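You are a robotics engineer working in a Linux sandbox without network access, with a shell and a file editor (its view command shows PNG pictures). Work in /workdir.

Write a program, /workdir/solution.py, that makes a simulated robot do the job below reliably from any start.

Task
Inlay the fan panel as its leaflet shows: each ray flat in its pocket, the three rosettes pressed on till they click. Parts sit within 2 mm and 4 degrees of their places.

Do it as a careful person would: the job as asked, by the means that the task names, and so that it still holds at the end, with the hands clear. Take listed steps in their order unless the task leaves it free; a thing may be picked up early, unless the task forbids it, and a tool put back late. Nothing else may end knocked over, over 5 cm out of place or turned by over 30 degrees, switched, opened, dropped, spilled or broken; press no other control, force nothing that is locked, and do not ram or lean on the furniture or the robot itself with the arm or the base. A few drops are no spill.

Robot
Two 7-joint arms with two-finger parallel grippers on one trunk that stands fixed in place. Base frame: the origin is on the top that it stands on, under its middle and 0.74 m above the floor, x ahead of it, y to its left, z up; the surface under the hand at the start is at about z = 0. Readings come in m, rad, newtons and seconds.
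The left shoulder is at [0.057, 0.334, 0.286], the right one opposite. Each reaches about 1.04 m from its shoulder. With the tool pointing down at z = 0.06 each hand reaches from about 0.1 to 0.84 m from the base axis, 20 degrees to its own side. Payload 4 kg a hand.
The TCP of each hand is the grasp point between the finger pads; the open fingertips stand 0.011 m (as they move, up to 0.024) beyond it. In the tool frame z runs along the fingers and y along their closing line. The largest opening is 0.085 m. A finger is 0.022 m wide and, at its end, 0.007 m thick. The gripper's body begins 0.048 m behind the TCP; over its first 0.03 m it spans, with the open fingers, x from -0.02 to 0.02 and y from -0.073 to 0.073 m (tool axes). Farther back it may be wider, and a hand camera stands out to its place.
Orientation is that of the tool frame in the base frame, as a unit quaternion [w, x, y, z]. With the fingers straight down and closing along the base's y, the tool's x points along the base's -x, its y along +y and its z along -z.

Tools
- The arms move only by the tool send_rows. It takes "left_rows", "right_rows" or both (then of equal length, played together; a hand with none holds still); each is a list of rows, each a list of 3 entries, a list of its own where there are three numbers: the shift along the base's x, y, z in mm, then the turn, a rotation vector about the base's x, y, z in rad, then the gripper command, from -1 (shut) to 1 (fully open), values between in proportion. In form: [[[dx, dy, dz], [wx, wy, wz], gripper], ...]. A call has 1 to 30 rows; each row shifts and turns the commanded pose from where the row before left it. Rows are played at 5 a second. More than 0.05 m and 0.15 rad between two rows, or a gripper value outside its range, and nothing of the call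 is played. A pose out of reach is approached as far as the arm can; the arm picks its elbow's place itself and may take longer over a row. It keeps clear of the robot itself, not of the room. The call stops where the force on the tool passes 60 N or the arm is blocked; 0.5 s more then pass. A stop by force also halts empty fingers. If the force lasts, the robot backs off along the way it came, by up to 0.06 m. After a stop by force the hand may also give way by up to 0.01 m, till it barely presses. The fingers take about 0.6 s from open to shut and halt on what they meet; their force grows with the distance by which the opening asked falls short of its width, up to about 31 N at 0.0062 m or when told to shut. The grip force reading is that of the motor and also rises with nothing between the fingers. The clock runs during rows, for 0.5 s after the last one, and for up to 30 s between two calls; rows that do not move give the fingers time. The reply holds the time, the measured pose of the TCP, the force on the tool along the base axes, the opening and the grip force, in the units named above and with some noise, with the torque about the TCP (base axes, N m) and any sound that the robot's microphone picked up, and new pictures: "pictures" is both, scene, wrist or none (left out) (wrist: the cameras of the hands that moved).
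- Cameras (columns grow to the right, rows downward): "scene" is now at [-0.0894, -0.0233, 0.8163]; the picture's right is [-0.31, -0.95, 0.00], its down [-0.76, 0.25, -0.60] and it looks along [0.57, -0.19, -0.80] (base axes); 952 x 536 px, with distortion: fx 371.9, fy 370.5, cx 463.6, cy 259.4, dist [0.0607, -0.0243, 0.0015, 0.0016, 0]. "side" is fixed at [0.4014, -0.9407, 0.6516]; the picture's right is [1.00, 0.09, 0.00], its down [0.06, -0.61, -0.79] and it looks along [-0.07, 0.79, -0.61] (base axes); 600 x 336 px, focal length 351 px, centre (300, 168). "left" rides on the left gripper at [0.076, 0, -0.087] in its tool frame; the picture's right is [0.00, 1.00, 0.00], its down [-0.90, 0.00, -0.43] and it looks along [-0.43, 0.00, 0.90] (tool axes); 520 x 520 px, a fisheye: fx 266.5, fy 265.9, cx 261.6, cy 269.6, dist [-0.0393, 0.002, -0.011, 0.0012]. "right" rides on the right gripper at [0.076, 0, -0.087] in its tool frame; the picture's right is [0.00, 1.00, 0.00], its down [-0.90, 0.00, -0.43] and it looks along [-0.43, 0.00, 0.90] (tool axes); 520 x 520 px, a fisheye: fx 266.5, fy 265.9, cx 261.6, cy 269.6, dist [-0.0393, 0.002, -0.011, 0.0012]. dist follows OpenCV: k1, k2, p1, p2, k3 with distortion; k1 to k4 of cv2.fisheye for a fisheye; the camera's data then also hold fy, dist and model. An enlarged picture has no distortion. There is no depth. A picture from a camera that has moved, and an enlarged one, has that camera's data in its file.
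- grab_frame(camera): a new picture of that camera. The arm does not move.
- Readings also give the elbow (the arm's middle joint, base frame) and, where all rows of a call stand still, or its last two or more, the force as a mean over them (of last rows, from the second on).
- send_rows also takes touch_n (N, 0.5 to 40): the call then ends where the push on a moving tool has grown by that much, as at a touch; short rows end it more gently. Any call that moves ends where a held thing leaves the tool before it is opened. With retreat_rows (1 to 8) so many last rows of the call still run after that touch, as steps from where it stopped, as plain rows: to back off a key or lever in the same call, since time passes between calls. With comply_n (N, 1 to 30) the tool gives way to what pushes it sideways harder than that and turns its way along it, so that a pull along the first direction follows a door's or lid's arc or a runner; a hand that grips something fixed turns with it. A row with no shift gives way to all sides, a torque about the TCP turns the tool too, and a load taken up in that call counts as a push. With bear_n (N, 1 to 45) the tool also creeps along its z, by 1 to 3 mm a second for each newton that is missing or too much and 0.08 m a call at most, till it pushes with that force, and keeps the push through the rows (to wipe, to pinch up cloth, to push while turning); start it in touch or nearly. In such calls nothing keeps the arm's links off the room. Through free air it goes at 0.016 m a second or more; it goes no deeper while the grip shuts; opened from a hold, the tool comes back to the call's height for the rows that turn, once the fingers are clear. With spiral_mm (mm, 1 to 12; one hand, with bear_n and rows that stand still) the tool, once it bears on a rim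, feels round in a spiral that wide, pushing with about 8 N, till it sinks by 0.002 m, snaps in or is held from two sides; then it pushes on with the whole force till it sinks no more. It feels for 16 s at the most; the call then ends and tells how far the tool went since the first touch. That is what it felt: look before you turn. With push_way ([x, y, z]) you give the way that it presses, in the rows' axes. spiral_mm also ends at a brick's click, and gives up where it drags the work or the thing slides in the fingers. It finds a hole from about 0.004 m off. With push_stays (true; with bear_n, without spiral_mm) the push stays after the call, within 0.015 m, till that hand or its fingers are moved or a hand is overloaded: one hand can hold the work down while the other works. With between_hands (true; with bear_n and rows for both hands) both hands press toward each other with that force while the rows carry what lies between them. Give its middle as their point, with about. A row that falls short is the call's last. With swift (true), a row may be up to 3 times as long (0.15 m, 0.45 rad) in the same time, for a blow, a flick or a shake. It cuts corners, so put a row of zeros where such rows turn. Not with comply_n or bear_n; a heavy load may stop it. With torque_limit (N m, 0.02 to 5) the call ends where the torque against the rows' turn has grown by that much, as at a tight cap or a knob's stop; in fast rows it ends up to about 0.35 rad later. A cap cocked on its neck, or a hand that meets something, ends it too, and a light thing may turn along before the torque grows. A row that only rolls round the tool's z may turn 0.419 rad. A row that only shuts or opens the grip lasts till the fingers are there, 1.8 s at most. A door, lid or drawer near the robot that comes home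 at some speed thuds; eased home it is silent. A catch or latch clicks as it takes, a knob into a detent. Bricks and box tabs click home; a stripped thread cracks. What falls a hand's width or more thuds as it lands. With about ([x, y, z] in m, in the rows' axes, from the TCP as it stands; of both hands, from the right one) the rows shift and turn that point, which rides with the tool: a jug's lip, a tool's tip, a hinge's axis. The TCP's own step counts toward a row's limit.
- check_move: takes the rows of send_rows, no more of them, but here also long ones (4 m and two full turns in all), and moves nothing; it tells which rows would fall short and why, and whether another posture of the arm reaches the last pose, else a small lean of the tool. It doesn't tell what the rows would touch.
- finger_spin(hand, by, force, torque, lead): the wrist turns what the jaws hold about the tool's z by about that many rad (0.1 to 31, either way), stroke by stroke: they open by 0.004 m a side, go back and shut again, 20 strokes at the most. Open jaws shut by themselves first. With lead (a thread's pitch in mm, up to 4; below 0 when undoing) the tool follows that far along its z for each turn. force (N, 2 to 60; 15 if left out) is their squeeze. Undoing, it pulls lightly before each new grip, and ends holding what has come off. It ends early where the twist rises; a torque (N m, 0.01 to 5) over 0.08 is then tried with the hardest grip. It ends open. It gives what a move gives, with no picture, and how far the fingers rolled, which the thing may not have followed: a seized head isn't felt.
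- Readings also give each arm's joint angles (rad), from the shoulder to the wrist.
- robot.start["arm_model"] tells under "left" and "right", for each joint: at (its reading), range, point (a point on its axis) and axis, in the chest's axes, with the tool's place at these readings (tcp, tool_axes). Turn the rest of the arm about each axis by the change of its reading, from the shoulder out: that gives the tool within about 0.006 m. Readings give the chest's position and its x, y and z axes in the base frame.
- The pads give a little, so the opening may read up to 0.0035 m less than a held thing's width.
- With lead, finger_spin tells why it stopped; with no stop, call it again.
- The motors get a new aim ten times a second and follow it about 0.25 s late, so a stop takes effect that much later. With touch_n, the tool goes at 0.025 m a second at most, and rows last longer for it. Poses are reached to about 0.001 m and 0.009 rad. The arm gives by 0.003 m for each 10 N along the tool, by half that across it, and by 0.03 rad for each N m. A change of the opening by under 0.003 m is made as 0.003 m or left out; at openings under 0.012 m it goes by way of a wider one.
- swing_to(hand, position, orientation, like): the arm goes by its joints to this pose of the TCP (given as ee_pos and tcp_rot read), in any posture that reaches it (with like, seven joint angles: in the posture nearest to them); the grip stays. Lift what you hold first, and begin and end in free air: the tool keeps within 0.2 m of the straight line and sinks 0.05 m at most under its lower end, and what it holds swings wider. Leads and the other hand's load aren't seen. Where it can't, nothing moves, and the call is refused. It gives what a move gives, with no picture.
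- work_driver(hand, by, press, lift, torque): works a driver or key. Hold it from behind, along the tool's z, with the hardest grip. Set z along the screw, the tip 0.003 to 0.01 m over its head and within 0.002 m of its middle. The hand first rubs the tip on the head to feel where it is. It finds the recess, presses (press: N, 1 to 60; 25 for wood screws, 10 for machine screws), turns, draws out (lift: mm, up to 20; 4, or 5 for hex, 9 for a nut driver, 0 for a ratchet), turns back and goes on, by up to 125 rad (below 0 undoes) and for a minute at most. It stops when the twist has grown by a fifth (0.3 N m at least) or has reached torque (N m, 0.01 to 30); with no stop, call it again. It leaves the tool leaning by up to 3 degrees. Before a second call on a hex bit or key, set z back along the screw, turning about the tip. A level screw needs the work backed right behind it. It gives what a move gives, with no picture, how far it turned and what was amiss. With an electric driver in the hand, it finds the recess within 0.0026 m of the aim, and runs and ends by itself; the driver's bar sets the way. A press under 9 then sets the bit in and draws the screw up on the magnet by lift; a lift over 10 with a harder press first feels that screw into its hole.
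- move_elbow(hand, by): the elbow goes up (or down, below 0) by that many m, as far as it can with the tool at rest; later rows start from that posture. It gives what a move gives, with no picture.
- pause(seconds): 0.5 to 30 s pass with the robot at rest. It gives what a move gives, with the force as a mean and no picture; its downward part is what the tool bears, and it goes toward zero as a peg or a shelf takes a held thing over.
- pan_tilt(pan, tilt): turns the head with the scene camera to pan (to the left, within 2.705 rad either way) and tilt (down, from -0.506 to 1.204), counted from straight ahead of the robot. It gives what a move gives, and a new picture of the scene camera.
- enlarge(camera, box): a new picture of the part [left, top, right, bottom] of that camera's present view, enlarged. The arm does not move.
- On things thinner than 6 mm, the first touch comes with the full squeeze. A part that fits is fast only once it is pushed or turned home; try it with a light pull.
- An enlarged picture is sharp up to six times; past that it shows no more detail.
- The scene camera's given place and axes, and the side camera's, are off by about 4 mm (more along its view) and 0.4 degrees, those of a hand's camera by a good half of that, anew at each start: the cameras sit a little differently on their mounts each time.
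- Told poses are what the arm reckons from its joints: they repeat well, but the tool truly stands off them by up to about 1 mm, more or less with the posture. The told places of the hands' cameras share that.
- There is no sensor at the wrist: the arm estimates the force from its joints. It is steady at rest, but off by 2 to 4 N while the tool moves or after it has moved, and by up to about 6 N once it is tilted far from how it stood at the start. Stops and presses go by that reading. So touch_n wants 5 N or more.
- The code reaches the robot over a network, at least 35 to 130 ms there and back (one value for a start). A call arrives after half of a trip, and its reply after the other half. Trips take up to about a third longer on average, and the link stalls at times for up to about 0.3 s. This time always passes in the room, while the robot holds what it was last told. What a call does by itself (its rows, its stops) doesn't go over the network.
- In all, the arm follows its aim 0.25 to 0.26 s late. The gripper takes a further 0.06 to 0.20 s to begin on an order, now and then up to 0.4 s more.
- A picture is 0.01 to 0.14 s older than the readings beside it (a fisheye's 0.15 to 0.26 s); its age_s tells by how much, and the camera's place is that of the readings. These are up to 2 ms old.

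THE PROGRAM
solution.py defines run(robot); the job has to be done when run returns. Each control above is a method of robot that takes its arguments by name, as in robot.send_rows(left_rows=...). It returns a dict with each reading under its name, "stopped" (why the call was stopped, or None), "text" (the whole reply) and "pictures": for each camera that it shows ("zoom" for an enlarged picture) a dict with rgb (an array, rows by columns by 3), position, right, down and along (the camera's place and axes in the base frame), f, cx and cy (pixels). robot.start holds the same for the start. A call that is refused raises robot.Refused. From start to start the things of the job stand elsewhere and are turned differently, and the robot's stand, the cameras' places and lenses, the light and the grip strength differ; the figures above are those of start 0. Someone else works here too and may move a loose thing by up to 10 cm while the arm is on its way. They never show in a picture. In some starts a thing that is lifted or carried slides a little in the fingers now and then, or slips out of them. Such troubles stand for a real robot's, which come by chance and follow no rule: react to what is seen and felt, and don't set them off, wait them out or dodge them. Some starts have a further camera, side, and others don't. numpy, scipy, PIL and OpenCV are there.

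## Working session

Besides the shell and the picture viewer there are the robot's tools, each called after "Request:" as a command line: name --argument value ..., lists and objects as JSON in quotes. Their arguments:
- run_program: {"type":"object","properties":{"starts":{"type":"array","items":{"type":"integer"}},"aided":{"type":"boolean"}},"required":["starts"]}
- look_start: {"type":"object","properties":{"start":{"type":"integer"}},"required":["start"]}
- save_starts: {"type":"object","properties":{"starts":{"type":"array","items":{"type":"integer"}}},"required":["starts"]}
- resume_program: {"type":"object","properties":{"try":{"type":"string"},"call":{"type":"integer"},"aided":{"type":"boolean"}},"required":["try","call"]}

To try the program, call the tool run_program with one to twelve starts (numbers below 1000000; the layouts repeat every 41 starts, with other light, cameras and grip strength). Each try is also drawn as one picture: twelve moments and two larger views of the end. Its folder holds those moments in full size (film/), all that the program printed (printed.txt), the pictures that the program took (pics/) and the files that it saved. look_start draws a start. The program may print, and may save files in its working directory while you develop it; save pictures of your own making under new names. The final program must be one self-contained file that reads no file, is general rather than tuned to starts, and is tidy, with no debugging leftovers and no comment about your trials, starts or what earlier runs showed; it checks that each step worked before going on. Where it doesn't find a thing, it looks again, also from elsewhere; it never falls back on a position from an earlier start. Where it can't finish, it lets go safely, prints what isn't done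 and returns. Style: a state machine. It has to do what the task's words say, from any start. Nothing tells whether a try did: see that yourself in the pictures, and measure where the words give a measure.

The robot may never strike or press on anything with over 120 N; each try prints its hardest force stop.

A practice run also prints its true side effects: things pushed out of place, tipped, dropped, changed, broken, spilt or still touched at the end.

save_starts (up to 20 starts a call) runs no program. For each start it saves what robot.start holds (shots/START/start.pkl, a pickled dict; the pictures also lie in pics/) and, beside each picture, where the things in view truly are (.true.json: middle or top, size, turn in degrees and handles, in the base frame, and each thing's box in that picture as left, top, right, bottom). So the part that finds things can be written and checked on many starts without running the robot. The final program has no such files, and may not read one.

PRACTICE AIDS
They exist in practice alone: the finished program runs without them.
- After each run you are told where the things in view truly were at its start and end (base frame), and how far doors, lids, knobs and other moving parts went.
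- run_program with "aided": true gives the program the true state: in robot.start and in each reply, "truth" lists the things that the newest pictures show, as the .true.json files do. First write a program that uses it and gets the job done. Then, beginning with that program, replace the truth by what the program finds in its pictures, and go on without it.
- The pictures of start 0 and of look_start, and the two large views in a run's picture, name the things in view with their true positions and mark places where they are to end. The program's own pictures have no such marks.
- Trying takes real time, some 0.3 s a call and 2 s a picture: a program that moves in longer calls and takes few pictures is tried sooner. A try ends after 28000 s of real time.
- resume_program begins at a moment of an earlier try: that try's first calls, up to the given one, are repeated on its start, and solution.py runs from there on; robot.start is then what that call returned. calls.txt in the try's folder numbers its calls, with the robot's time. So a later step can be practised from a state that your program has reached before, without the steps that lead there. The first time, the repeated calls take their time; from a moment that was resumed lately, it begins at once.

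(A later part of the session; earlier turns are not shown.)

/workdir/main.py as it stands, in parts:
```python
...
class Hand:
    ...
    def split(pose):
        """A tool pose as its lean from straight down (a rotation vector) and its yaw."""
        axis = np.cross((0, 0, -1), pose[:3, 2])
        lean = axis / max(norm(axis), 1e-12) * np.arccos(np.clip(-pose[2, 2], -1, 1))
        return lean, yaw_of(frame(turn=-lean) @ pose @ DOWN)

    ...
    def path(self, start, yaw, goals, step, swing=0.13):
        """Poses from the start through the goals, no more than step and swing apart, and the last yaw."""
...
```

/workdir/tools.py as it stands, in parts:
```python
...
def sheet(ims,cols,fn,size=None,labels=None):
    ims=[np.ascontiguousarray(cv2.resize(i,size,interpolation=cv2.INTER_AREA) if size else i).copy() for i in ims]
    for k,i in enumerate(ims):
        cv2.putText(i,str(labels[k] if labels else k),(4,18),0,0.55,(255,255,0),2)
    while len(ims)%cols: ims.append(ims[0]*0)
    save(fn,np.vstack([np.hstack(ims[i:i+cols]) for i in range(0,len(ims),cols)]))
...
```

```bash
cd /workdir; sed -n 1020,1500p main.py
```

```text
    def note_parts(self, hand):
        """Add what the hand's camera shows now to the loose parts."""
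        kinds = {(place.shape, place.wood): None for place in self.places if not place.filled}
        for part in find_parts(hand.wide_view(), kinds, hand.oak, self.panel, self.inlaid()):
            middle = part.pose[:3, 3]
            if any(place.filled and place.shape is part.shape and place.miss(self.panel, part.pose)[0] < 15
                   for place in self.places):
                continue
            same = [other for other in self.loose if norm(other.pose[:2, 3] - middle[:2]) < 22]
            if all(part.support > other.support for other in same):
                self.loose = [other for other in self.loose if other not in same] + [part]

    def strain(self, hand, pose):
        """The cost of a tool pose low over the work: infinite out of reach, high in a tight spot."""
        if not (hand.reaches(pose) and hand.reaches(raised(pose, HOVER))):
            return np.inf
        wrist = put(pose, WRIST)
        crossing = np.clip(-hand.side * wrist[1] / 100 - 1.5, 0, 1) * (7 + 0.25 * max(290 - wrist[0], 0))
        stretch = 0.5 * max(norm(wrist - hand.shoulder) - 690, 0)
        return (60 * max(hand.winding(pose)[1] - 2.5, 0) ** 2 + 1.5 * max(15 - clearance([pose], self.leaflet), 0)
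                + crossing + stretch + 25 * sum(wrists_apart(pose, other) < 70 for other in hand.shunned))

    def averted(self, tool):
        """How far the hand's camera stands away from the panel's middle: 0 on its side, 2 opposite."""
        x, y, _ = put(inv(tool) @ self.panel, PANEL_MIDDLE)
        return 1 - x / np.hypot(x, y)

    def plans(self, parts, places):
        """The ways to bring one of the parts to one of the places, the easiest first.

        A way costs more each time it is tried, so that the part gets seen and taken from another side.
        It also costs what it leaves for the other parts and places; a part on the panel goes first.
        """
        plans, least = [], np.full((len(parts), len(places)), 3 * MOST_COST)
        for hand, (row, part) in product(self.hands, enumerate(parts)):
            for lean, grip in part.shape.grips():
                pick = part.pose @ grip
                cost = self.strain(hand, pick) + abs(lean) + 0.5 * max(-lean, 0)
                cost += 0.3 * abs(hand.winding(pick)[0] - hand.yaw) + 5 * hand.tries_at(pick)
                for column, place in enumerate(places) if cost < MOST_COST else ():
                    for petal, home in enumerate(place.poses(self.panel)):
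                        turn = abs(hand.winding(home @ grip)[0] - hand.winding(pick)[0])
                        total = cost + self.strain(hand, home @ grip) + turn + 2.5 * self.averted(home @ grip)
                        if total < MOST_COST:
                            plans.append(Plan(hand, part, place, grip, total, petal))
                            least[row, column] = min(least[row, column], total)
        for plan in plans:
            rest = np.delete(np.delete(least, parts.index(plan.part), 0), places.index(plan.place), 1)
            plan.cost = 1.05 * plan.cost + rest[linear_sum_assignment(rest)].sum()
        stray = [part for part in parts if outside(PANEL_OUTLINE, self.panel, part.pose[:3, 3]) < 15]
        return sorted(plans, key=lambda plan: (plan.part not in stray, plan.cost))

    def turnovers(self, parts, place):
        """The ways to set one of the toppled parts upright where there is room for it, the easiest first."""
        plans = []
        for part in parts:
            others = [(PANEL_OUTLINE, self.panel)] + [(other.shape.outline, other.pose)
                                                      for other in self.loose if other is not part]
            spots = layers(*[(part.shape.outline * share, 0) for share in (0.3, 0.65, 1)])
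            for bed in self.beds + [next(part.shape.resting(part.pose))]:
                room = min(outside(*other, spot) for other in others for spot in put(bed, spots))
                for hand, (lean, pick, rest) in product(self.hands, part.pinches(bed)):
                    cost = self.strain(hand, pick) + self.strain(hand, rest) + abs(lean) + 2 * np.clip(15 - room, 0, 25)
                    if cost < MOST_COST:
                        plans.append(Plan(hand, part, place, inv(part.pose) @ pick, cost, rest=rest))
        return sorted(plans, key=lambda plan: plan.cost)

    def next_plan(self, parts, places):
        """The plan to follow for these parts and places, or None."""
        return self.first_workable(self.turnovers([part for part in parts if toppled(part.pose)], places[0])
                                   + self.plans([part for part in parts if not toppled(part.pose)], places))

    def stations(self, plan):
        """The poses from which to measure a part: over its grip, and first from beside it if it is a ray."""
        over = plan.pick @ level(z=-HOVER)
        beside = min((frame(sign * 55 * over[:3, 1] * (1, 1, 0) + (0, 0, 15)) @ over for sign in (1, -1)),
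                     key=partial(self.strain, plan.hand))
        return [beside, over] if plan.part.shape is RAY and self.strain(plan.hand, beside) < MOST_COST else [over]

    def first_workable(self, plans):
        """The first plan whose whole way the arm can follow, or None."""
        refused = []
        for plan in plans:
            hand, (end, *after) = plan.hand, plan.ends(self.panel)
            if any(other is hand and min(wrists_apart(pose, plan.pick), wrists_apart(pose, end)) < 25
                   for other, pose in refused):
                continue
            self.make_way_for(hand)
            stations = self.stations(plan)
            fetch = self.way(hand, hand.pose, hand.yaw, stations[0], 105) + stations[1:] + [plan.pick]
            yaw = hand.path(hand.pose, hand.yaw, fetch, 400, 0.8)[1]
            bring = self.way(hand, plan.pick, yaw, end, CARRY_Z + plan.grip[2, 3], self.load(plan))
            if hand.can_follow(fetch + bring + after):
                return plan
            refused.append((hand, end if hand.can_follow(fetch) else plan.pick))
            if len(refused) == 40:
                break
        return None

    @staticmethod
    def load(plan):
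        """The held part's outline in the tool's frame."""
        return put(inv(plan.grip), layers((plan.part.shape.outline, 5)))

    def sight_held(self):
        """The pose of the part between the fingers, or None if it is not there."""
        plan = self.plan
        hand, shape = plan.hand, plan.part.shape
        if hand.opening < 8:
            return None
        view = hand.close_view(shape, plan.held, 7)
        pose, support = fit_part([view], shape, plan.held, HELD_RAY if shape is RAY else HELD)
        if shape is RAY and support < 0.8:
            slipped = fit_part([view], shape, plan.held, SLIPPED_RAY)
            if slipped[1] > support + 0.1:
                pose, support = slipped
        return pose if support > 0.55 else None

    def measure_grip(self):
        """Note how the part sits in the fingers; tells whether it is still there."""
        pose = self.sight_held()
        if pose is not None:
            self.plan.grip = inv(pose) @ self.plan.hand.pose
        return pose is not None

    def count_attempt(self):
        plan = self.plan
        plan.hand.tried.append(plan.pick)
        plan.place.attempts += 1
        if plan.place.attempts > MOST_ATTEMPTS:
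            raise Stuck(f"the {plan.place.name} won't go home")

    def reach_in(self):
        """Bring the open fingers to the grip; tells whether nothing was in their way."""
        hand, pick = self.plan.hand, self.plan.pick
        hand.move(pick @ level(z=-30), pick @ level(z=-15), step=15)
        return hand.feel(pick, 8, near=3)

    def release(self, height=HOVER):
        """Open the fingers just clear of the handle and rise."""
        hand = self.plan.hand
        hand.open_to(max(hand.opening, self.plan.part.shape.width) + 7)
        self.holding = False
        hand.move(raised(hand.pose, 16), raised(hand.pose, height), step=12)

    def set_down(self):
        """Put the held part back where it lay."""
        plan = self.plan
        hand = plan.hand
        hand.move(raised(hand.pose, 2 * CARRY_Z - plan.held[2, 3]), step=12)
        self.travel(hand, raised(plan.pick, 2 * CARRY_Z - plan.part.pose[2, 3]), self.load(plan))
        hand.feel(raised(hand.pose, -max(plan.held[2, 3], 0)), 6)
        plan.part.pose = plan.held
        self.release()

    def look_over(self, hand, point):
        self.travel(hand, self.look_pose(hand, *point[:2], yaw=hand.yaw))

    def let_go(self):
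        if self.holding:
            self.set_down()
        for hand in self.hands:
            self.park(hand)

    # ---- states

    def find_panel(self):
        self.search_panel(self.hands)
        return self.calibrate_cameras

    def calibrate_cameras(self):
        """Each hand sights the panel from three sides, which tells how its camera sits on its mount."""
        for hand in self.hands:
            self.make_way_for(hand)
            for _ in range(3):
                x, y, _ = put(self.panel, PANEL_MIDDLE)
                views, sightings = [], []
                for aside, z, yaw in ((0, LOOK_Z, 0.4), (110, 170, 1.6), (0, LOOK_Z, 3.1)):
                    if not self.travel(hand, self.look_pose(hand, x, y + aside * hand.side, z, yaw * hand.side)):
                        self.park(hand)
                        break
                    views.append(hand.wide_view())
                    spread, reaches = (20, 20, 8, 0.02, 0.02, 0.1), (8, 6, 4, 2, 2)
                    panel, support = fan_fits(views[-1], self.panel, (), spread, reaches)[0]
                    if support < 0.75:
                        self.search_panel([hand])
                        break
                    sightings.append((views[-1].told, views[-1].inverse @ panel))
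                else:
                    error, panel, misfit = calibrate(sightings)
                    if misfit < 2.5:
                        break
            else:
                raise Stuck(f"the {hand.name} camera's views of the panel disagree")
            hand.camera_error, self.panel = error, panel
            hand.oak = np.nanmedian([view.median(tones(view.rgb), put(view.pose @ seen, PANEL_BORDER))
                                     for view, (_, seen) in zip(views, sightings)], 0)
            if self.leaflet is None:
                self.leaflet = find_leaflet([hand.first_view] + views, hand.oak, panel)
        return self.survey

    def survey(self):
        """Look over both sides of the panel, and over the panel itself if that is not enough."""
        self.searches += 1
        if self.searches > 4:
            raise Stuck(f"no part for the {self.wanted()[0].name} is in sight and in reach")
        self.loose = []
        _, middle, _ = put(self.panel, PANEL_MIDDLE)
        for hand in sorted(self.hands, key=lambda hand: hand.parked):
            self.make_way_for(hand)
            hand.open_to(85)
            spots = [(300, 360), (460, 360)]
            if self.searches > 1:
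                spots = [(330, 60), (470, 130), (480, 440), (300, 480), (250, 250)]
            for x, aside in spots:
                yaw = hand.side * (0.3 if self.searches < 3 else 1.2 * (self.searches - 2))
                self.travel(hand, self.look_pose(hand, x, middle + aside * hand.side, yaw=yaw))
                self.note_parts(hand)
        return self.choose

    def choose(self):
        """Pick the part, place, hand and grip for the next move of the leaflet's present step."""
        places = self.wanted()
        if not places:
            return None
        for hand in self.hands:
            if hand.twisted:
                self.park(hand)
        parts = [part for part in self.loose if (part.shape, part.wood) == (places[0].shape, places[0].wood)]
        self.plan = self.next_plan(parts, places)
        return self.survey if self.plan is None else self.approach

    def approach(self):
        """Measure the part from close by, till hand and part agree."""
        self.count_attempt()
        for _ in range(3):
            plan = self.plan
            hand, part = plan.hand, plan.part
            hand.grip = (part.shape.width + 18) / 42.5 - 1
            views, pose = [], part.pose
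            for station in self.stations(plan):
                if not self.travel(hand, station):
                    hand.shunned += [station, plan.pick]
                    self.park(hand)
                    return self.choose
                view = hand.close_view(part.shape, pose, 14)
                found, support = either_way_up(partial(fit_part, views + [view], part.shape), part.shape, pose, LYING)
                if support > 0.55:
                    views, pose = views + [view], found
            if view not in views or wood_at(view, part.shape, pose, hand.oak) != part.wood:
                return self.look_around
            distance, angle = gap(part.pose, pose)
            part.pose, part.missed = pose, part.missed and distance < 8
            if (distance < 12 and angle < 0.25 and self.strain(hand, plan.pick) < MOST_COST
                    and hand.can_follow([plan.pick @ level(z=-30), plan.pick])):
                return self.turn_over if plan.rest is not None else self.tip if part.missed else self.grasp
            self.plan = self.next_plan([part], [plan.place])
            if self.plan is None:
                self.loose.remove(part)
                return self.choose
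        return self.choose

    def look_around(self):
        """The part is not where it was thought to be: look over that neighbourhood again."""
        hand, part = self.plan.hand, self.plan.part
        self.loose = [other for other in self.loose if other is not part]
        hand.grip = 1.0
        self.look_over(hand, part.pose[:3, 3])
        self.note_parts(hand)
        return self.choose

    def turn_over(self):
        """Pinch the toppled part by its raised rim, and lean it on its other rim to fall flat."""
        plan = self.plan
        hand = plan.hand
        hand.open_to(plan.part.shape.wall + 19)
        self.reach_in()
        hand.open_to(0)
        hand.move(raised(hand.pose, CARRY_Z), step=10)
        if hand.opening < 1.5:
            return self.look_around
        self.travel(hand, raised(plan.rest, CARRY_Z), self.load(plan))
        hand.move(raised(hand.pose, 20 - CARRY_Z), step=12)
        hand.feel(raised(hand.pose, -30), 6)
        plan.part.pose = plan.held
        hand.open_to(hand.opening + 8)
        hand.move(hand.pose @ level(z=-HOVER), step=6)
        return self.look_around

    def tip(self):
        """Stroke down over the rim of a part that offered no handle: that tips it if it balances upside down."""
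        hand, pick = self.plan.hand, self.plan.pick
        over = raised(pick @ level(y=self.plan.part.shape.half_width - 15), 8)
        hand.grip = -1.0
        hand.move(raised(over, 15), over, step=8)
        hand.move(raised(over @ level(y=26), -19), step=4, touch_n=10)
        hand.move(raised(hand.pose, HOVER), step=12)
        return self.look_around

    def grasp(self):
        plan = self.plan
        hand, part = plan.hand, plan.part
        self.holding = self.reach_in()
        if self.holding:
            hand.open_to(0)
        part.missed = not self.holding or abs(hand.opening - part.shape.width) > 4
        if not part.missed and self.measure_grip():
            self.beds.append(next(part.shape.resting(part.pose)))
            return self.carry
        self.release()
        return self.approach if part.missed else self.choose

    def carry(self):
        """Bring the part over its place."""
        plan = self.plan
        hand, home = plan.hand, plan.home(self.panel)
        goal = raised(home, CARRY_Z - home[2, 3]) @ plan.grip
        arrived = self.travel(hand, goal, self.load(plan))
        if not self.measure_grip():
            return self.lost
        return self.align if arrived else self.put_back

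    def lost(self):
        """The part has left the fingers, or can't be made out in them."""
        if self.plan.hand.opening > 8:
            self.set_down()
        self.plan.part.pose = self.plan.held
        self.holding = False
        return self.look_around

    def align(self):
        """Measure the panel from over the place, bring the part just over it, and see that nothing shifted."""
        plan = self.plan
        hand, shape = plan.hand, plan.part.shape
        panel = self.sight_panel(hand, shape.solids(plan.held))
        if panel is None:
            return self.refind_panel
        self.panel = panel
        home = plan.home(panel)
        if shape.apart(plan.held, home) > 6:
            return self.retry
        goal = raised(home, shape.entry + 4)
        hand.move(raised(goal, 8) @ plan.grip, goal @ plan.grip, step=12)
        seen = self.sight_held()
        if seen is None:
            return self.retry
        panel = self.sight_panel(hand, shape.solids(plan.held))
        slipped = shape.apart(plan.held, seen) > 1.2 or gap(plan.held, seen)[1] > 0.06
        if slipped or panel is None or shape.apart(plan.home(panel), home) > 4:
            return self.retry
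        return self.lay_in if shape is RAY else self.press_on

    def refind_panel(self):
        hand = self.plan.hand
        hand.move(raised(hand.pose, 100))
        self.search_panel([hand])
        return self.retry

    def lower(self, force, slack):
        """Lower the held part to its home, feeling round if it lands on a rim; tells whether it went in."""
        plan = self.plan
        hand, goal = plan.hand, plan.home(self.panel) @ plan.grip
        hand.move(raised(goal, plan.part.shape.entry + 2), step=4)
        hand.move(raised(goal, -0.5), step=3, touch_n=force)
        for options in ({}, {"spiral_mm": 3}):
            if hand.pose[2, 3] - goal[2, 3] > slack:
                hand.bear(force, **options)
        hand.ease()
        return hand.pose[2, 3] - goal[2, 3] < slack

    def lay_in(self):
        """Lower the ray onto the floor of its pocket."""
        if not self.lower(10, 3.5):
            return self.retry
        self.release(24)
        return self.press_flat

    def press_flat(self):
        """Press on the ray's ridge with the shut fingers; its height tells whether the ray lies flat."""
        plan = self.plan
        hand, touch = plan.hand, plan.touch(self.panel)
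        plan.part.pose = plan.home(self.panel)
        hand.grip = -1.0
        hand.move(raised(touch, 12))
        hand.feel(raised(touch, -5), 6, near=6.7)
        plan.place.filled = abs(hand.pose[2, 3] - touch[2, 3]) < 1.7
        hand.move(raised(touch, 30))
        return self.tick_off

    def press_on(self):
        """Set the rosette on its peg and press till it clicks."""
        hand = self.plan.hand
        hand.clicked = False
        if not self.lower(10, 5):
            return self.retry
        for force in (14, 18, 22, 26, 30, 36, 44):
            if not hand.clicked:
                hand.bear(force)
        hand.ease()
        if not hand.clicked:
            return self.retry
        self.release()
        return self.check

    def retry(self):
        """Rise and come to the place anew, unless this grip has had its tries."""
        self.count_attempt()
        plan = self.plan
        plan.retries += 1
        plan.hand.move(raised(plan.hand.pose, max(CARRY_Z - plan.held[2, 3], 0)), step=10)
        return self.carry if plan.retries <= MOST_RETRIES else self.put_back

    def put_back(self):
        """Put the part back, to be taken anew, and look at the panel and for anything that lies on it."""
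        plan = self.plan
        hand = plan.hand
        hand.shunned.append(plan.home(self.panel) @ plan.grip)
        self.set_down()
        self.look_over(hand, put(self.panel, PANEL_MIDDLE))
        self.search_panel([hand])
        self.note_parts(hand)
        return self.choose

    def check(self):
        """See whether the rosette that was let go sits true on its peg."""
        plan = self.plan
        hand, part, place = plan.hand, plan.part, plan.place
        place.filled, part.pose = True, plan.home(self.panel)
        panel = self.sight_panel(hand, part.shape.solids(part.pose))
        pose, support = fit_part([hand.close_view(part.shape, part.pose, 8)], part.shape, part.pose, HELD)
        if panel is not None and support > 0.55:
            self.panel, part.pose = panel, pose
            if abs(yaw_of(inv(plan.home(panel)) @ pose)) > np.radians(1.5) and place.attempts < MOST_ATTEMPTS:
                return self.true_up
        return self.tick_off

    def true_up(self):
        """Take the rosette by its boss again and turn it on its peg; it lags, so look and turn on."""
        plan = self.plan
        hand, home = plan.hand, plan.home(self.panel)
        plan.place.attempts += 3
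        turned = home @ level(yaw=yaw_of(inv(home) @ plan.part.pose)) @ plan.grip
        hand.move(raised(turned, 16), turned, step=8)
        hand.open_to(0)
        for _ in range(6):
            pose = self.sight_held()
            if pose is None or abs(yaw_of(inv(pose) @ home)) < np.radians(0.7):
                break
            peg = level(*pose[:3, 3])
            hand.move(peg @ level(yaw=yaw_of(inv(pose) @ home)) @ inv(peg) @ hand.aim)
            plan.grip = inv(home) @ hand.pose
        self.release()
        return self.check

    def tick_off(self):
        place = self.plan.place
        if not place.filled:
            return self.choose
        self.loose.remove(self.plan.part)
        self.searches = 0
        for hand in self.hands:
            hand.shunned, hand.tried = [], []
        step_done = all(other.filled for other in self.places if other.step == place.step)
        return self.inspect if step_done and place.shape is RAY else self.choose

    def inspect(self):
        """After a step with rays, see from above that each pocket so far holds the wood that belongs there."""
        hand = self.plan.hand
        self.look_over(hand, put(self.panel, PANEL_MIDDLE))
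        view = self.search_panel([hand])
        wrong = [place for place in self.inlaid() if amiss(view, place, self.panel, hand.oak)]
        for place in wrong:
            place.filled = False
        if wrong:
            self.note_parts(hand)
        return self.choose


def run(robot):
    Job(robot).run()
```

```bash
cd /workdir; head -c 1500 runs/053_start217/calls.txt; echo ...; wc runs/053_start217/calls.txt; sed -n 215,450p runs/053_start217/calls.txt | cut -c1-150
```

```text
1 0.1 s grab_frame
2 5.6 s send_rows
3 8.1 s swing_to
4 9.9 s send_rows
5 10.0 s grab_frame
6 15.8 s send_rows
7 15.8 s grab_frame
8 21.6 s send_rows
9 21.7 s grab_frame
10 28.8 s send_rows
11 31.8 s swing_to
12 36.4 s send_rows
13 36.4 s grab_frame
14 42.0 s send_rows
15 42.1 s grab_frame
16 47.3 s send_rows
17 47.4 s grab_frame
18 50.8 s send_rows
19 55.8 s send_rows
20 55.9 s grab_frame
21 63.1 s send_rows
22 63.2 s grab_frame
23 70.7 s send_rows
24 73.2 s swing_to
25 74.3 s send_rows
26 78.7 s send_rows
27 78.8 s grab_frame
28 84.1 s send_rows
29 84.2 s grab_frame
30 90.0 s send_rows
31 91.4 s swing_to
32 91.5 s check_move
33 95.3 s send_rows
34 98.7 s send_rows
35 98.8 s enlarge
36 100.6 s send_rows
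37 100.6 s enlarge
38 101.1 s check_move
39 102.5 s send_rows
40 104.1 s send_rows
41 105.5 s send_rows
42 105.5 s enlarge
43 109.3 s send_rows
44 112.7 s send_rows
45 112.8 s enlarge
46 113.1 s grab_frame
47 114.6 s send_rows
48 114.7 s enlarge
49 116.5 s grab_frame
50 117.7 s send_rows
51 119.1 s send_rows
52 120.7 s send_rows
53 127.5 s send_rows
54 128.9 s send_rows
55 130.3 s send_rows
56 131.3 s send_rows
57 133.0 s send_rows
58 133.9 s send_rows
59 138.2 s send_rows
60 139.7 s swing_to
61 139.8 s check_move
62 143.4 s send_rows
63 146.8 s send_rows
64 146.9 s enlarge
65 148.4 s send_rows
66 148.5 s enlarge
67 149.0 s check_move
68 150.2 s send_rows
69 151.8 s send_rows
70 153.3 s send_rows
71 153.4 s enlarge
72 157.4 s send_rows
73 160.8 s send_rows
74 160.8 s enlarge
...
 450 1800 9664 runs/053_start217/calls.txt
215 337.9 s send_rows
216 342.5 s send_rows
217 343.8 s swing_to
218 343.9 s check_move
219 346.3 s send_rows
220 346.4 s enlarge
221 347.9 s send_rows
222 348.0 s enlarge
223 348.4 s check_move
224 349.7 s send_rows
225 351.3 s send_rows
226 352.9 s send_rows
227 353.0 s enlarge
228 356.2 s send_rows
229 356.2 s enlarge
230 356.5 s grab_frame
231 357.9 s send_rows
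232 358.0 s enlarge
233 358.3 s grab_frame
234 359.3 s send_rows
235 360.7 s send_rows
236 362.3 s send_rows
237 366.7 s send_rows
238 368.0 s send_rows
239 369.4 s send_rows
240 370.4 s send_rows
241 372.0 s send_rows
242 373.0 s send_rows
243 376.8 s send_rows
244 380.0 s swing_to
245 380.1 s check_move
246 383.6 s send_rows
247 387.0 s send_rows
248 387.1 s enlarge
249 388.9 s send_rows
250 388.9 s enlarge
251 389.2 s check_move
252 390.6 s send_rows
253 392.2 s send_rows
254 393.8 s send_rows
255 393.9 s enlarge
256 396.3 s send_rows
257 398.1 s send_rows
258 398.2 s grab_frame
259 404.8 s send_rows
260 405.5 s swing_to
261 405.6 s check_move
262 409.0 s send_rows
263 409.1 s enlarge
264 412.4 s send_rows
265 412.4 s enlarge
266 415.1 s check_move
267 416.5 s send_rows
268 417.6 s send_rows
269 418.7 s send_rows
270 420.0 s send_rows
271 421.8 s send_rows
272 423.4 s send_rows
273 423.5 s enlarge
274 426.4 s send_rows
275 426.4 s enlarge
276 429.5 s check_move
277 431.3 s send_rows
278 432.5 s send_rows
279 434.1 s send_rows
280 436.1 s send_rows
281 436.1 s grab_frame
282 439.7 s send_rows
283 440.7 s swing_to
284 440.8 s check_move
285 446.4 s send_rows
286 446.4 s enlarge
287 449.9 s send_rows
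288 450.0 s enlarge
289 454.5 s check_move
290 455.9 s send_rows
291 457.3 s send_rows
292 458.5 s send_rows
293 459.9 s send_rows
294 461.7 s send_rows
295 463.3 s send_rows
296 463.4 s enlarge
297 466.6 s send_rows
298 466.7 s enlarge
299 470.8 s check_move
300 472.6 s send_rows
301 474.0 s send_rows
302 475.6 s send_rows
303 477.4 s send_rows
304 477.4 s grab_frame
305 478.6 s check_move
306 484.6 s send_rows
307 484.6 s enlarge
308 488.6 s send_rows
309 488.7 s enlarge
310 495.8 s check_move
311 497.1 s send_rows
312 498.4 s send_rows
313 500.0 s send_rows
314 501.3 s send_rows
315 502.7 s send_rows
316 504.4 s send_rows
317 506.0 s send_rows
318 506.1 s enlarge
319 510.3 s send_rows
320 510.3 s enlarge
321 517.3 s check_move
322 519.1 s send_rows
323 520.4 s send_rows
324 521.9 s send_rows
325 523.7 s send_rows
326 523.8 s grab_frame
327 530.6 s send_rows
328 534.0 s swing_to
329 534.1 s check_move
330 537.1 s send_rows
331 537.2 s enlarge
332 540.5 s send_rows
333 540.5 s enlarge
334 543.9 s check_move
335 545.3 s send_rows
336 546.5 s send_rows
337 547.5 s send_rows
338 548.9 s send_rows
339 550.6 s send_rows
340 552.2 s send_rows
341 552.3 s enlarge
342 555.6 s send_rows
343 555.7 s enlarge
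344 558.5 s check_move
345 560.3 s send_rows
346 561.5 s send_rows
347 563.1 s send_rows
348 565.2 s send_rows
349 565.2 s grab_frame
350 569.2 s send_rows
351 570.9 s swing_to
352 571.0 s check_move
353 577.0 s send_rows
354 577.1 s enlarge
355 580.0 s send_rows
356 580.1 s enlarge
357 584.4 s check_move
358 586.0 s send_rows
359 587.3 s send_rows
360 588.6 s send_rows
361 590.0 s send_rows
362 591.8 s send_rows
363 593.4 s send_rows
364 593.5 s enlarge
365 596.8 s send_rows
366 596.9 s enlarge
367 601.2 s check_move
368 603.0 s send_rows
369 604.5 s send_rows
370 606.1 s send_rows
371 607.9 s send_rows
372 608.0 s grab_frame
373 609.0 s check_move
374 610.7 s send_rows
375 610.8 s enlarge
376 612.6 s send_rows
377 612.7 s enlarge
378 613.1 s check_move
379 614.7 s send_rows
380 615.9 s send_rows
381 617.3 s send_rows
382 619.1 s send_rows
383 620.7 s send_rows
384 620.7 s enlarge
385 622.5 s send_rows
386 622.6 s enlarge
387 623.1 s check_move
388 625.1 s send_rows
389 626.5 s send_rows
390 628.1 s send_rows
391 630.0 s send_rows
392 630.1 s grab_frame
393 631.2 s check_move
394 637.2 s send_rows
395 637.3 s enlarge
396 641.9 s send_rows
397 642.0 s enlarge
398 647.5 s check_move
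399 648.9 s send_rows
400 650.1 s send_rows
401 651.5 s send_rows
402 653.2 s send_rows
403 654.8 s send_rows
404 655.1 s enlarge
405 659.5 s send_rows
406 659.6 s enlarge
407 666.4 s check_move
408 668.2 s send_rows
409 669.4 s send_rows
410 671.0 s send_rows
411 672.9 s send_rows
412 673.0 s grab_frame
413 679.8 s send_rows
414 682.3 s swing_to
415 682.4 s check_move
416 688.2 s send_rows
417 688.3 s enlarge
418 690.1 s send_rows
419 690.2 s enlarge
420 690.6 s check_move
421 692.0 s send_rows
422 693.1 s send_rows
423 694.2 s send_rows
424 695.5 s send_rows
425 697.3 s send_rows
426 698.9 s send_rows
427 699.0 s enlarge
428 700.8 s send_rows
429 700.8 s enlarge
430 701.3 s check_move
431 703.0 s send_rows
432 704.1 s send_rows
433 705.7 s send_rows
434 707.8 s send_rows
435 707.9 s grab_frame
436 711.5 s send_rows
437 713.8 s swing_to
438 714.0 s check_move
439 717.4 s send_rows
440 717.5 s enlarge
441 719.2 s send_rows
442 719.3 s enlarge
443 719.8 s check_move
444 721.3 s send_rows
445 722.7 s send_rows
446 723.8 s send_rows
447 725.2 s send_rows
448 727.0 s send_rows
449 730.4 s send_rows
450 733.2 s swing_to
```

```bash
cd /workdir; ls runs/053_start217/pics | grep png | tr '\n' ' '; cat dev/show.py; cat dev/replay.py; cat mk.sh; ls dev
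```

```text
000_left.png 000_right.png 000_scene.png 000_side.png 001_right.png 006_right.png 009_right.png 012_right.png 018_left.png 021_left.png 024_left.png 028_left.png 031_left.png 038_right.png 041_right.png 049_zoom.png 052_zoom.png 057_zoom.png 061_zoom.png 062_left.png 064_zoom.png 065_left.png 084_zoom.png 086_zoom.png 091_zoom.png 095_zoom.png 096_right.png 098_zoom.png 099_right.png 116_zoom.png 118_zoom.png 123_zoom.png 127_zoom.png 128_left.png 130_zoom.png 131_left.png 141_left.png 147_zoom.png 149_zoom.png 155_zoom.png 157_zoom.png 158_right.png 160_zoom.png 161_right.png 172_zoom.png 174_zoom.png 179_zoom.png 182_zoom.png 183_right.png 185_zoom.png 186_right.png 196_right.png 201_zoom.png 203_zoom.png 209_zoom.png 211_zoom.png 212_left.png 214_zoom.png 215_left.png 228_zoom.png 230_zoom.png 235_zoom.png 238_zoom.png 239_left.png 241_zoom.png 242_left.png 255_zoom.png 257_zoom.png 262_zoom.png 264_zoom.png 265_right.png 267_zoom.png 268_right.png 285_zoom.png 287_zoom.png 292_zoom.png 295_left.png 301_zoom.png 303_zoom.png 311_zoom.png 313_zoom.png 320_right.png 325_zoom.png 327_zoom.png 336_zoom.png 338_zoom.png 344_left.png 348_zoom.png 350_zoom.png 360_zoom.png 362_zoom.png 368_left.png 374_zoom.png 376_zoom.png 384_zoom.png 386_zoom.png 393_right.png 398_zoom.png 400_zoom.png 409_zoom.png 411_zoom.png 417_left.png 420_zoom.png 422_zoom.png 429_zoom.png 431_zoom.png 438_left.png 441_zoom.png 443_zoom.png 450_zoom.png 453_zoom.png 459_left.png 464_zoom.png 466_zoom.png 475_zoom.png 477_zoom.png 483_right.png 488_zoom.png 490_zoom.png import sys,glob; sys.path.insert(0,'/workdir')
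from tools import *
run=glob.glob(f'runs/{int(sys.argv[1]):03d}_*')[0] if sys.argv[1].isdigit() else sys.argv[1]
ims=[cv2.imread(glob.glob(f'{run}/fit_{int(n):03d}_*')[0])[...,::-1] for n in sys.argv[2:]]
sheet(ims,min(3,len(ims)),'v.png',(520,520),['']*len(ims))
import sys, json, pickle, glob, numpy as np, cv2
from types import SimpleNamespace as NS
cv2.setNumThreads(1)
exec(open('main.py').read())
P=sys.argv[1]+'/pics/'
def pic(n):
    d=json.load(open(P+n+'.json')); d['rgb']=cv2.imread(P+n+'.png')[...,::-1].copy(); return d
MOUNT=np.eye(4); MOUNT[:3,:3]=Rotation.from_matrix(np.array([[0,1,0],[-0.9023,0,-0.4311],[-0.4311,0,0.9023]]).T).as_matrix(); MOUNT[:3,3]=(76,0,-87)
def view(n,err=np.eye(4),opening=85):
    d=pic(n); return View(d,NS(camera_error=err,pose=camera_pose(d)@inv(MOUNT),opening=opening))
def calib(first,names):
    panel=find_panel(view(names[0]),()); views=[view(n) for n in names]; S=[]
    for v in views:
        p,s=fan_fits(v,panel,(),(20,20,8,.02,.02,.1),(8,6,4,2,2))[0]; S.append((v.told,v.inverse@p))
    err,panel,m=calibrate(S)
    border = put(panel, layers((inset(PANEL_OUTLINE[:61], 7)[2:-2], PANEL_TOP)))
    oak=np.nanmedian([v.median(tones(v.rgb),put(v.pose@q,PANEL_BORDER)) for v,(_,q) in zip(views,S)],0)
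    print('calib',err[:3,3].round(2),m,'oak',oak,'leaflet',find_leaflet([view(first)]+views,oak,panel))
    return err,panel,oak
if __name__=='__main__':
    err,panel,oak=calib('000_right',['006_right','009_right','012_right'])
    kinds={(p.shape,p.wood):None for p in leaflet_places()}
    for n in ['039_right','042_right','288_right','312_right','319_right']:
        print(n,[(q.wood[0]+q.shape.name[0],*q.pose[:3,3].round().astype(int).tolist(),round(float(q.support),2),round(np.degrees(tilt_of(q.pose)))) for q in find_parts(view(n,err),kinds,oak,panel,[])])
#!/bin/sh
# mk.sh [RUN CALL [probe.py]]
cat main.py dev/wrap.py > solution.py
[ -n "$1" ] && echo "_RESUME=('$1',$2)" >> solution.py
[ -n "$3" ] && cat $3 >> solution.py
python3 -c "import solution"
anom.py
anom2.py
col.py
d.sh
e.sh
e1.py
e2.py
e3.py
geo.py
gpanel.py
gray.py
gros.py
layouts.py
lg.py
lib0.py
main_v1.py
main_v10.py
main_v2.py
main_v3.py
main_v4.py
main_v5.py
main_v6.py
main_v7.py
main_v8.py
main_v9.py
mkappr.py
mkleaf.py
mkpan.py
mkplan.py
mkset.py
mkwide.py
p1.py
p_alias.py
p_drop.py
p_one.py
p_rim.py
p_ros.py
p_turn.py
p_watch.py
rec.sh
replay.py
show.py
sum.py
t_alias.py
t_appr.py
t_cal.py
t_col.py
t_dip.py
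t_fit.py
t_flip.py
t_held.py
t_insp.py
t_leaf.py
t_leaf2.py
t_mask.py
t_near.py
t_oak.py
t_pan.py
t_plan.py
t_recall.py
t_roll.py
t_ros.py
t_seat.py
t_sight.py
t_start.py
t_var.py
t_var2.py
t_wide.py
t_z.py
wrap.py
x.py
x2.py
x3.py
```

```bash
cd /workdir; cat tools.py | head -60; python3 - <<'E'
import sys; sys.path.insert(0,'.')
from tools import *
P='runs/053_start217/pics/'
ns='292_zoom 295_left 301_zoom 303_zoom 311_zoom 313_zoom 320_right 325_zoom 327_zoom'.split()
ims=[cv2.imread(P+n+'.png')[...,::-1] for n in ns]
sheet(ims,3,'v.png',(520,520),ns)
E
```

```text
import pickle, json, numpy as np, cv2, glob
def load(s): return pickle.load(open(f'shots/{s}/start.pkl','rb'))
def truth(s):
    out={}
    th=[]
    for c in ['scene','left','right','side']:
        try: t=json.load(open(f'shots/{s}/pics/000_{c}.true.json'))['things']
        except: continue
        for x in t:
            k=(x['name'],tuple(x['centre']))
            if k not in out: out[k]=x
    return list(out.values())
def save(fn,rgb): cv2.imwrite(fn,np.ascontiguousarray(rgb[...,::-1]))
def sheet(ims,cols,fn,size=None,labels=None):
    ims=[np.ascontiguousarray(cv2.resize(i,size,interpolation=cv2.INTER_AREA) if size else i).copy() for i in ims]
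    for k,i in enumerate(ims):
        cv2.putText(i,str(labels[k] if labels else k),(4,18),0,0.55,(255,255,0),2)
    while len(ims)%cols: ims.append(ims[0]*0)
    save(fn,np.vstack([np.hstack(ims[i:i+cols]) for i in range(0,len(ims),cols)]))
def rect(pic,c,yaw,z,xr,yr,s,grid=10):
    a=np.radians(yaw); u,v=np.meshgrid(np.arange(xr[0],xr[1],1/s),np.arange(yr[1],yr[0],-1/s))
    P=np.stack([c[0]+u*np.cos(a)-v*np.sin(a),c[1]+u*np.sin(a)+v*np.cos(a),0*u+z],-1)
    q=(P-pic['position']*1000)@np.array([pic['right'],pic['down'],pic['along']]).T
    im=cv2.remap(pic['rgb'],(q[...,0]/q[...,2]*pic['f']+pic['cx']).astype('f'),(q[...,1]/q[...,2]*pic['f']+pic['cy']).astype('f'),cv2.INTER_CUBIC)
    if grid:
        for x in range(int(np.ceil(xr[0]/grid))*grid,int(xr[1]),grid):
            for y in range(int(np.ceil(yr[0]/grid))*grid,int(yr[1]),grid):
                cv2.circle(im,(int((x-xr[0])*s),int((yr[1]-y)*s)),2 if x%50==0 and y%50==0 else 1,(0,255,255) if x and y else (255,0,0),-1)
    return im
```

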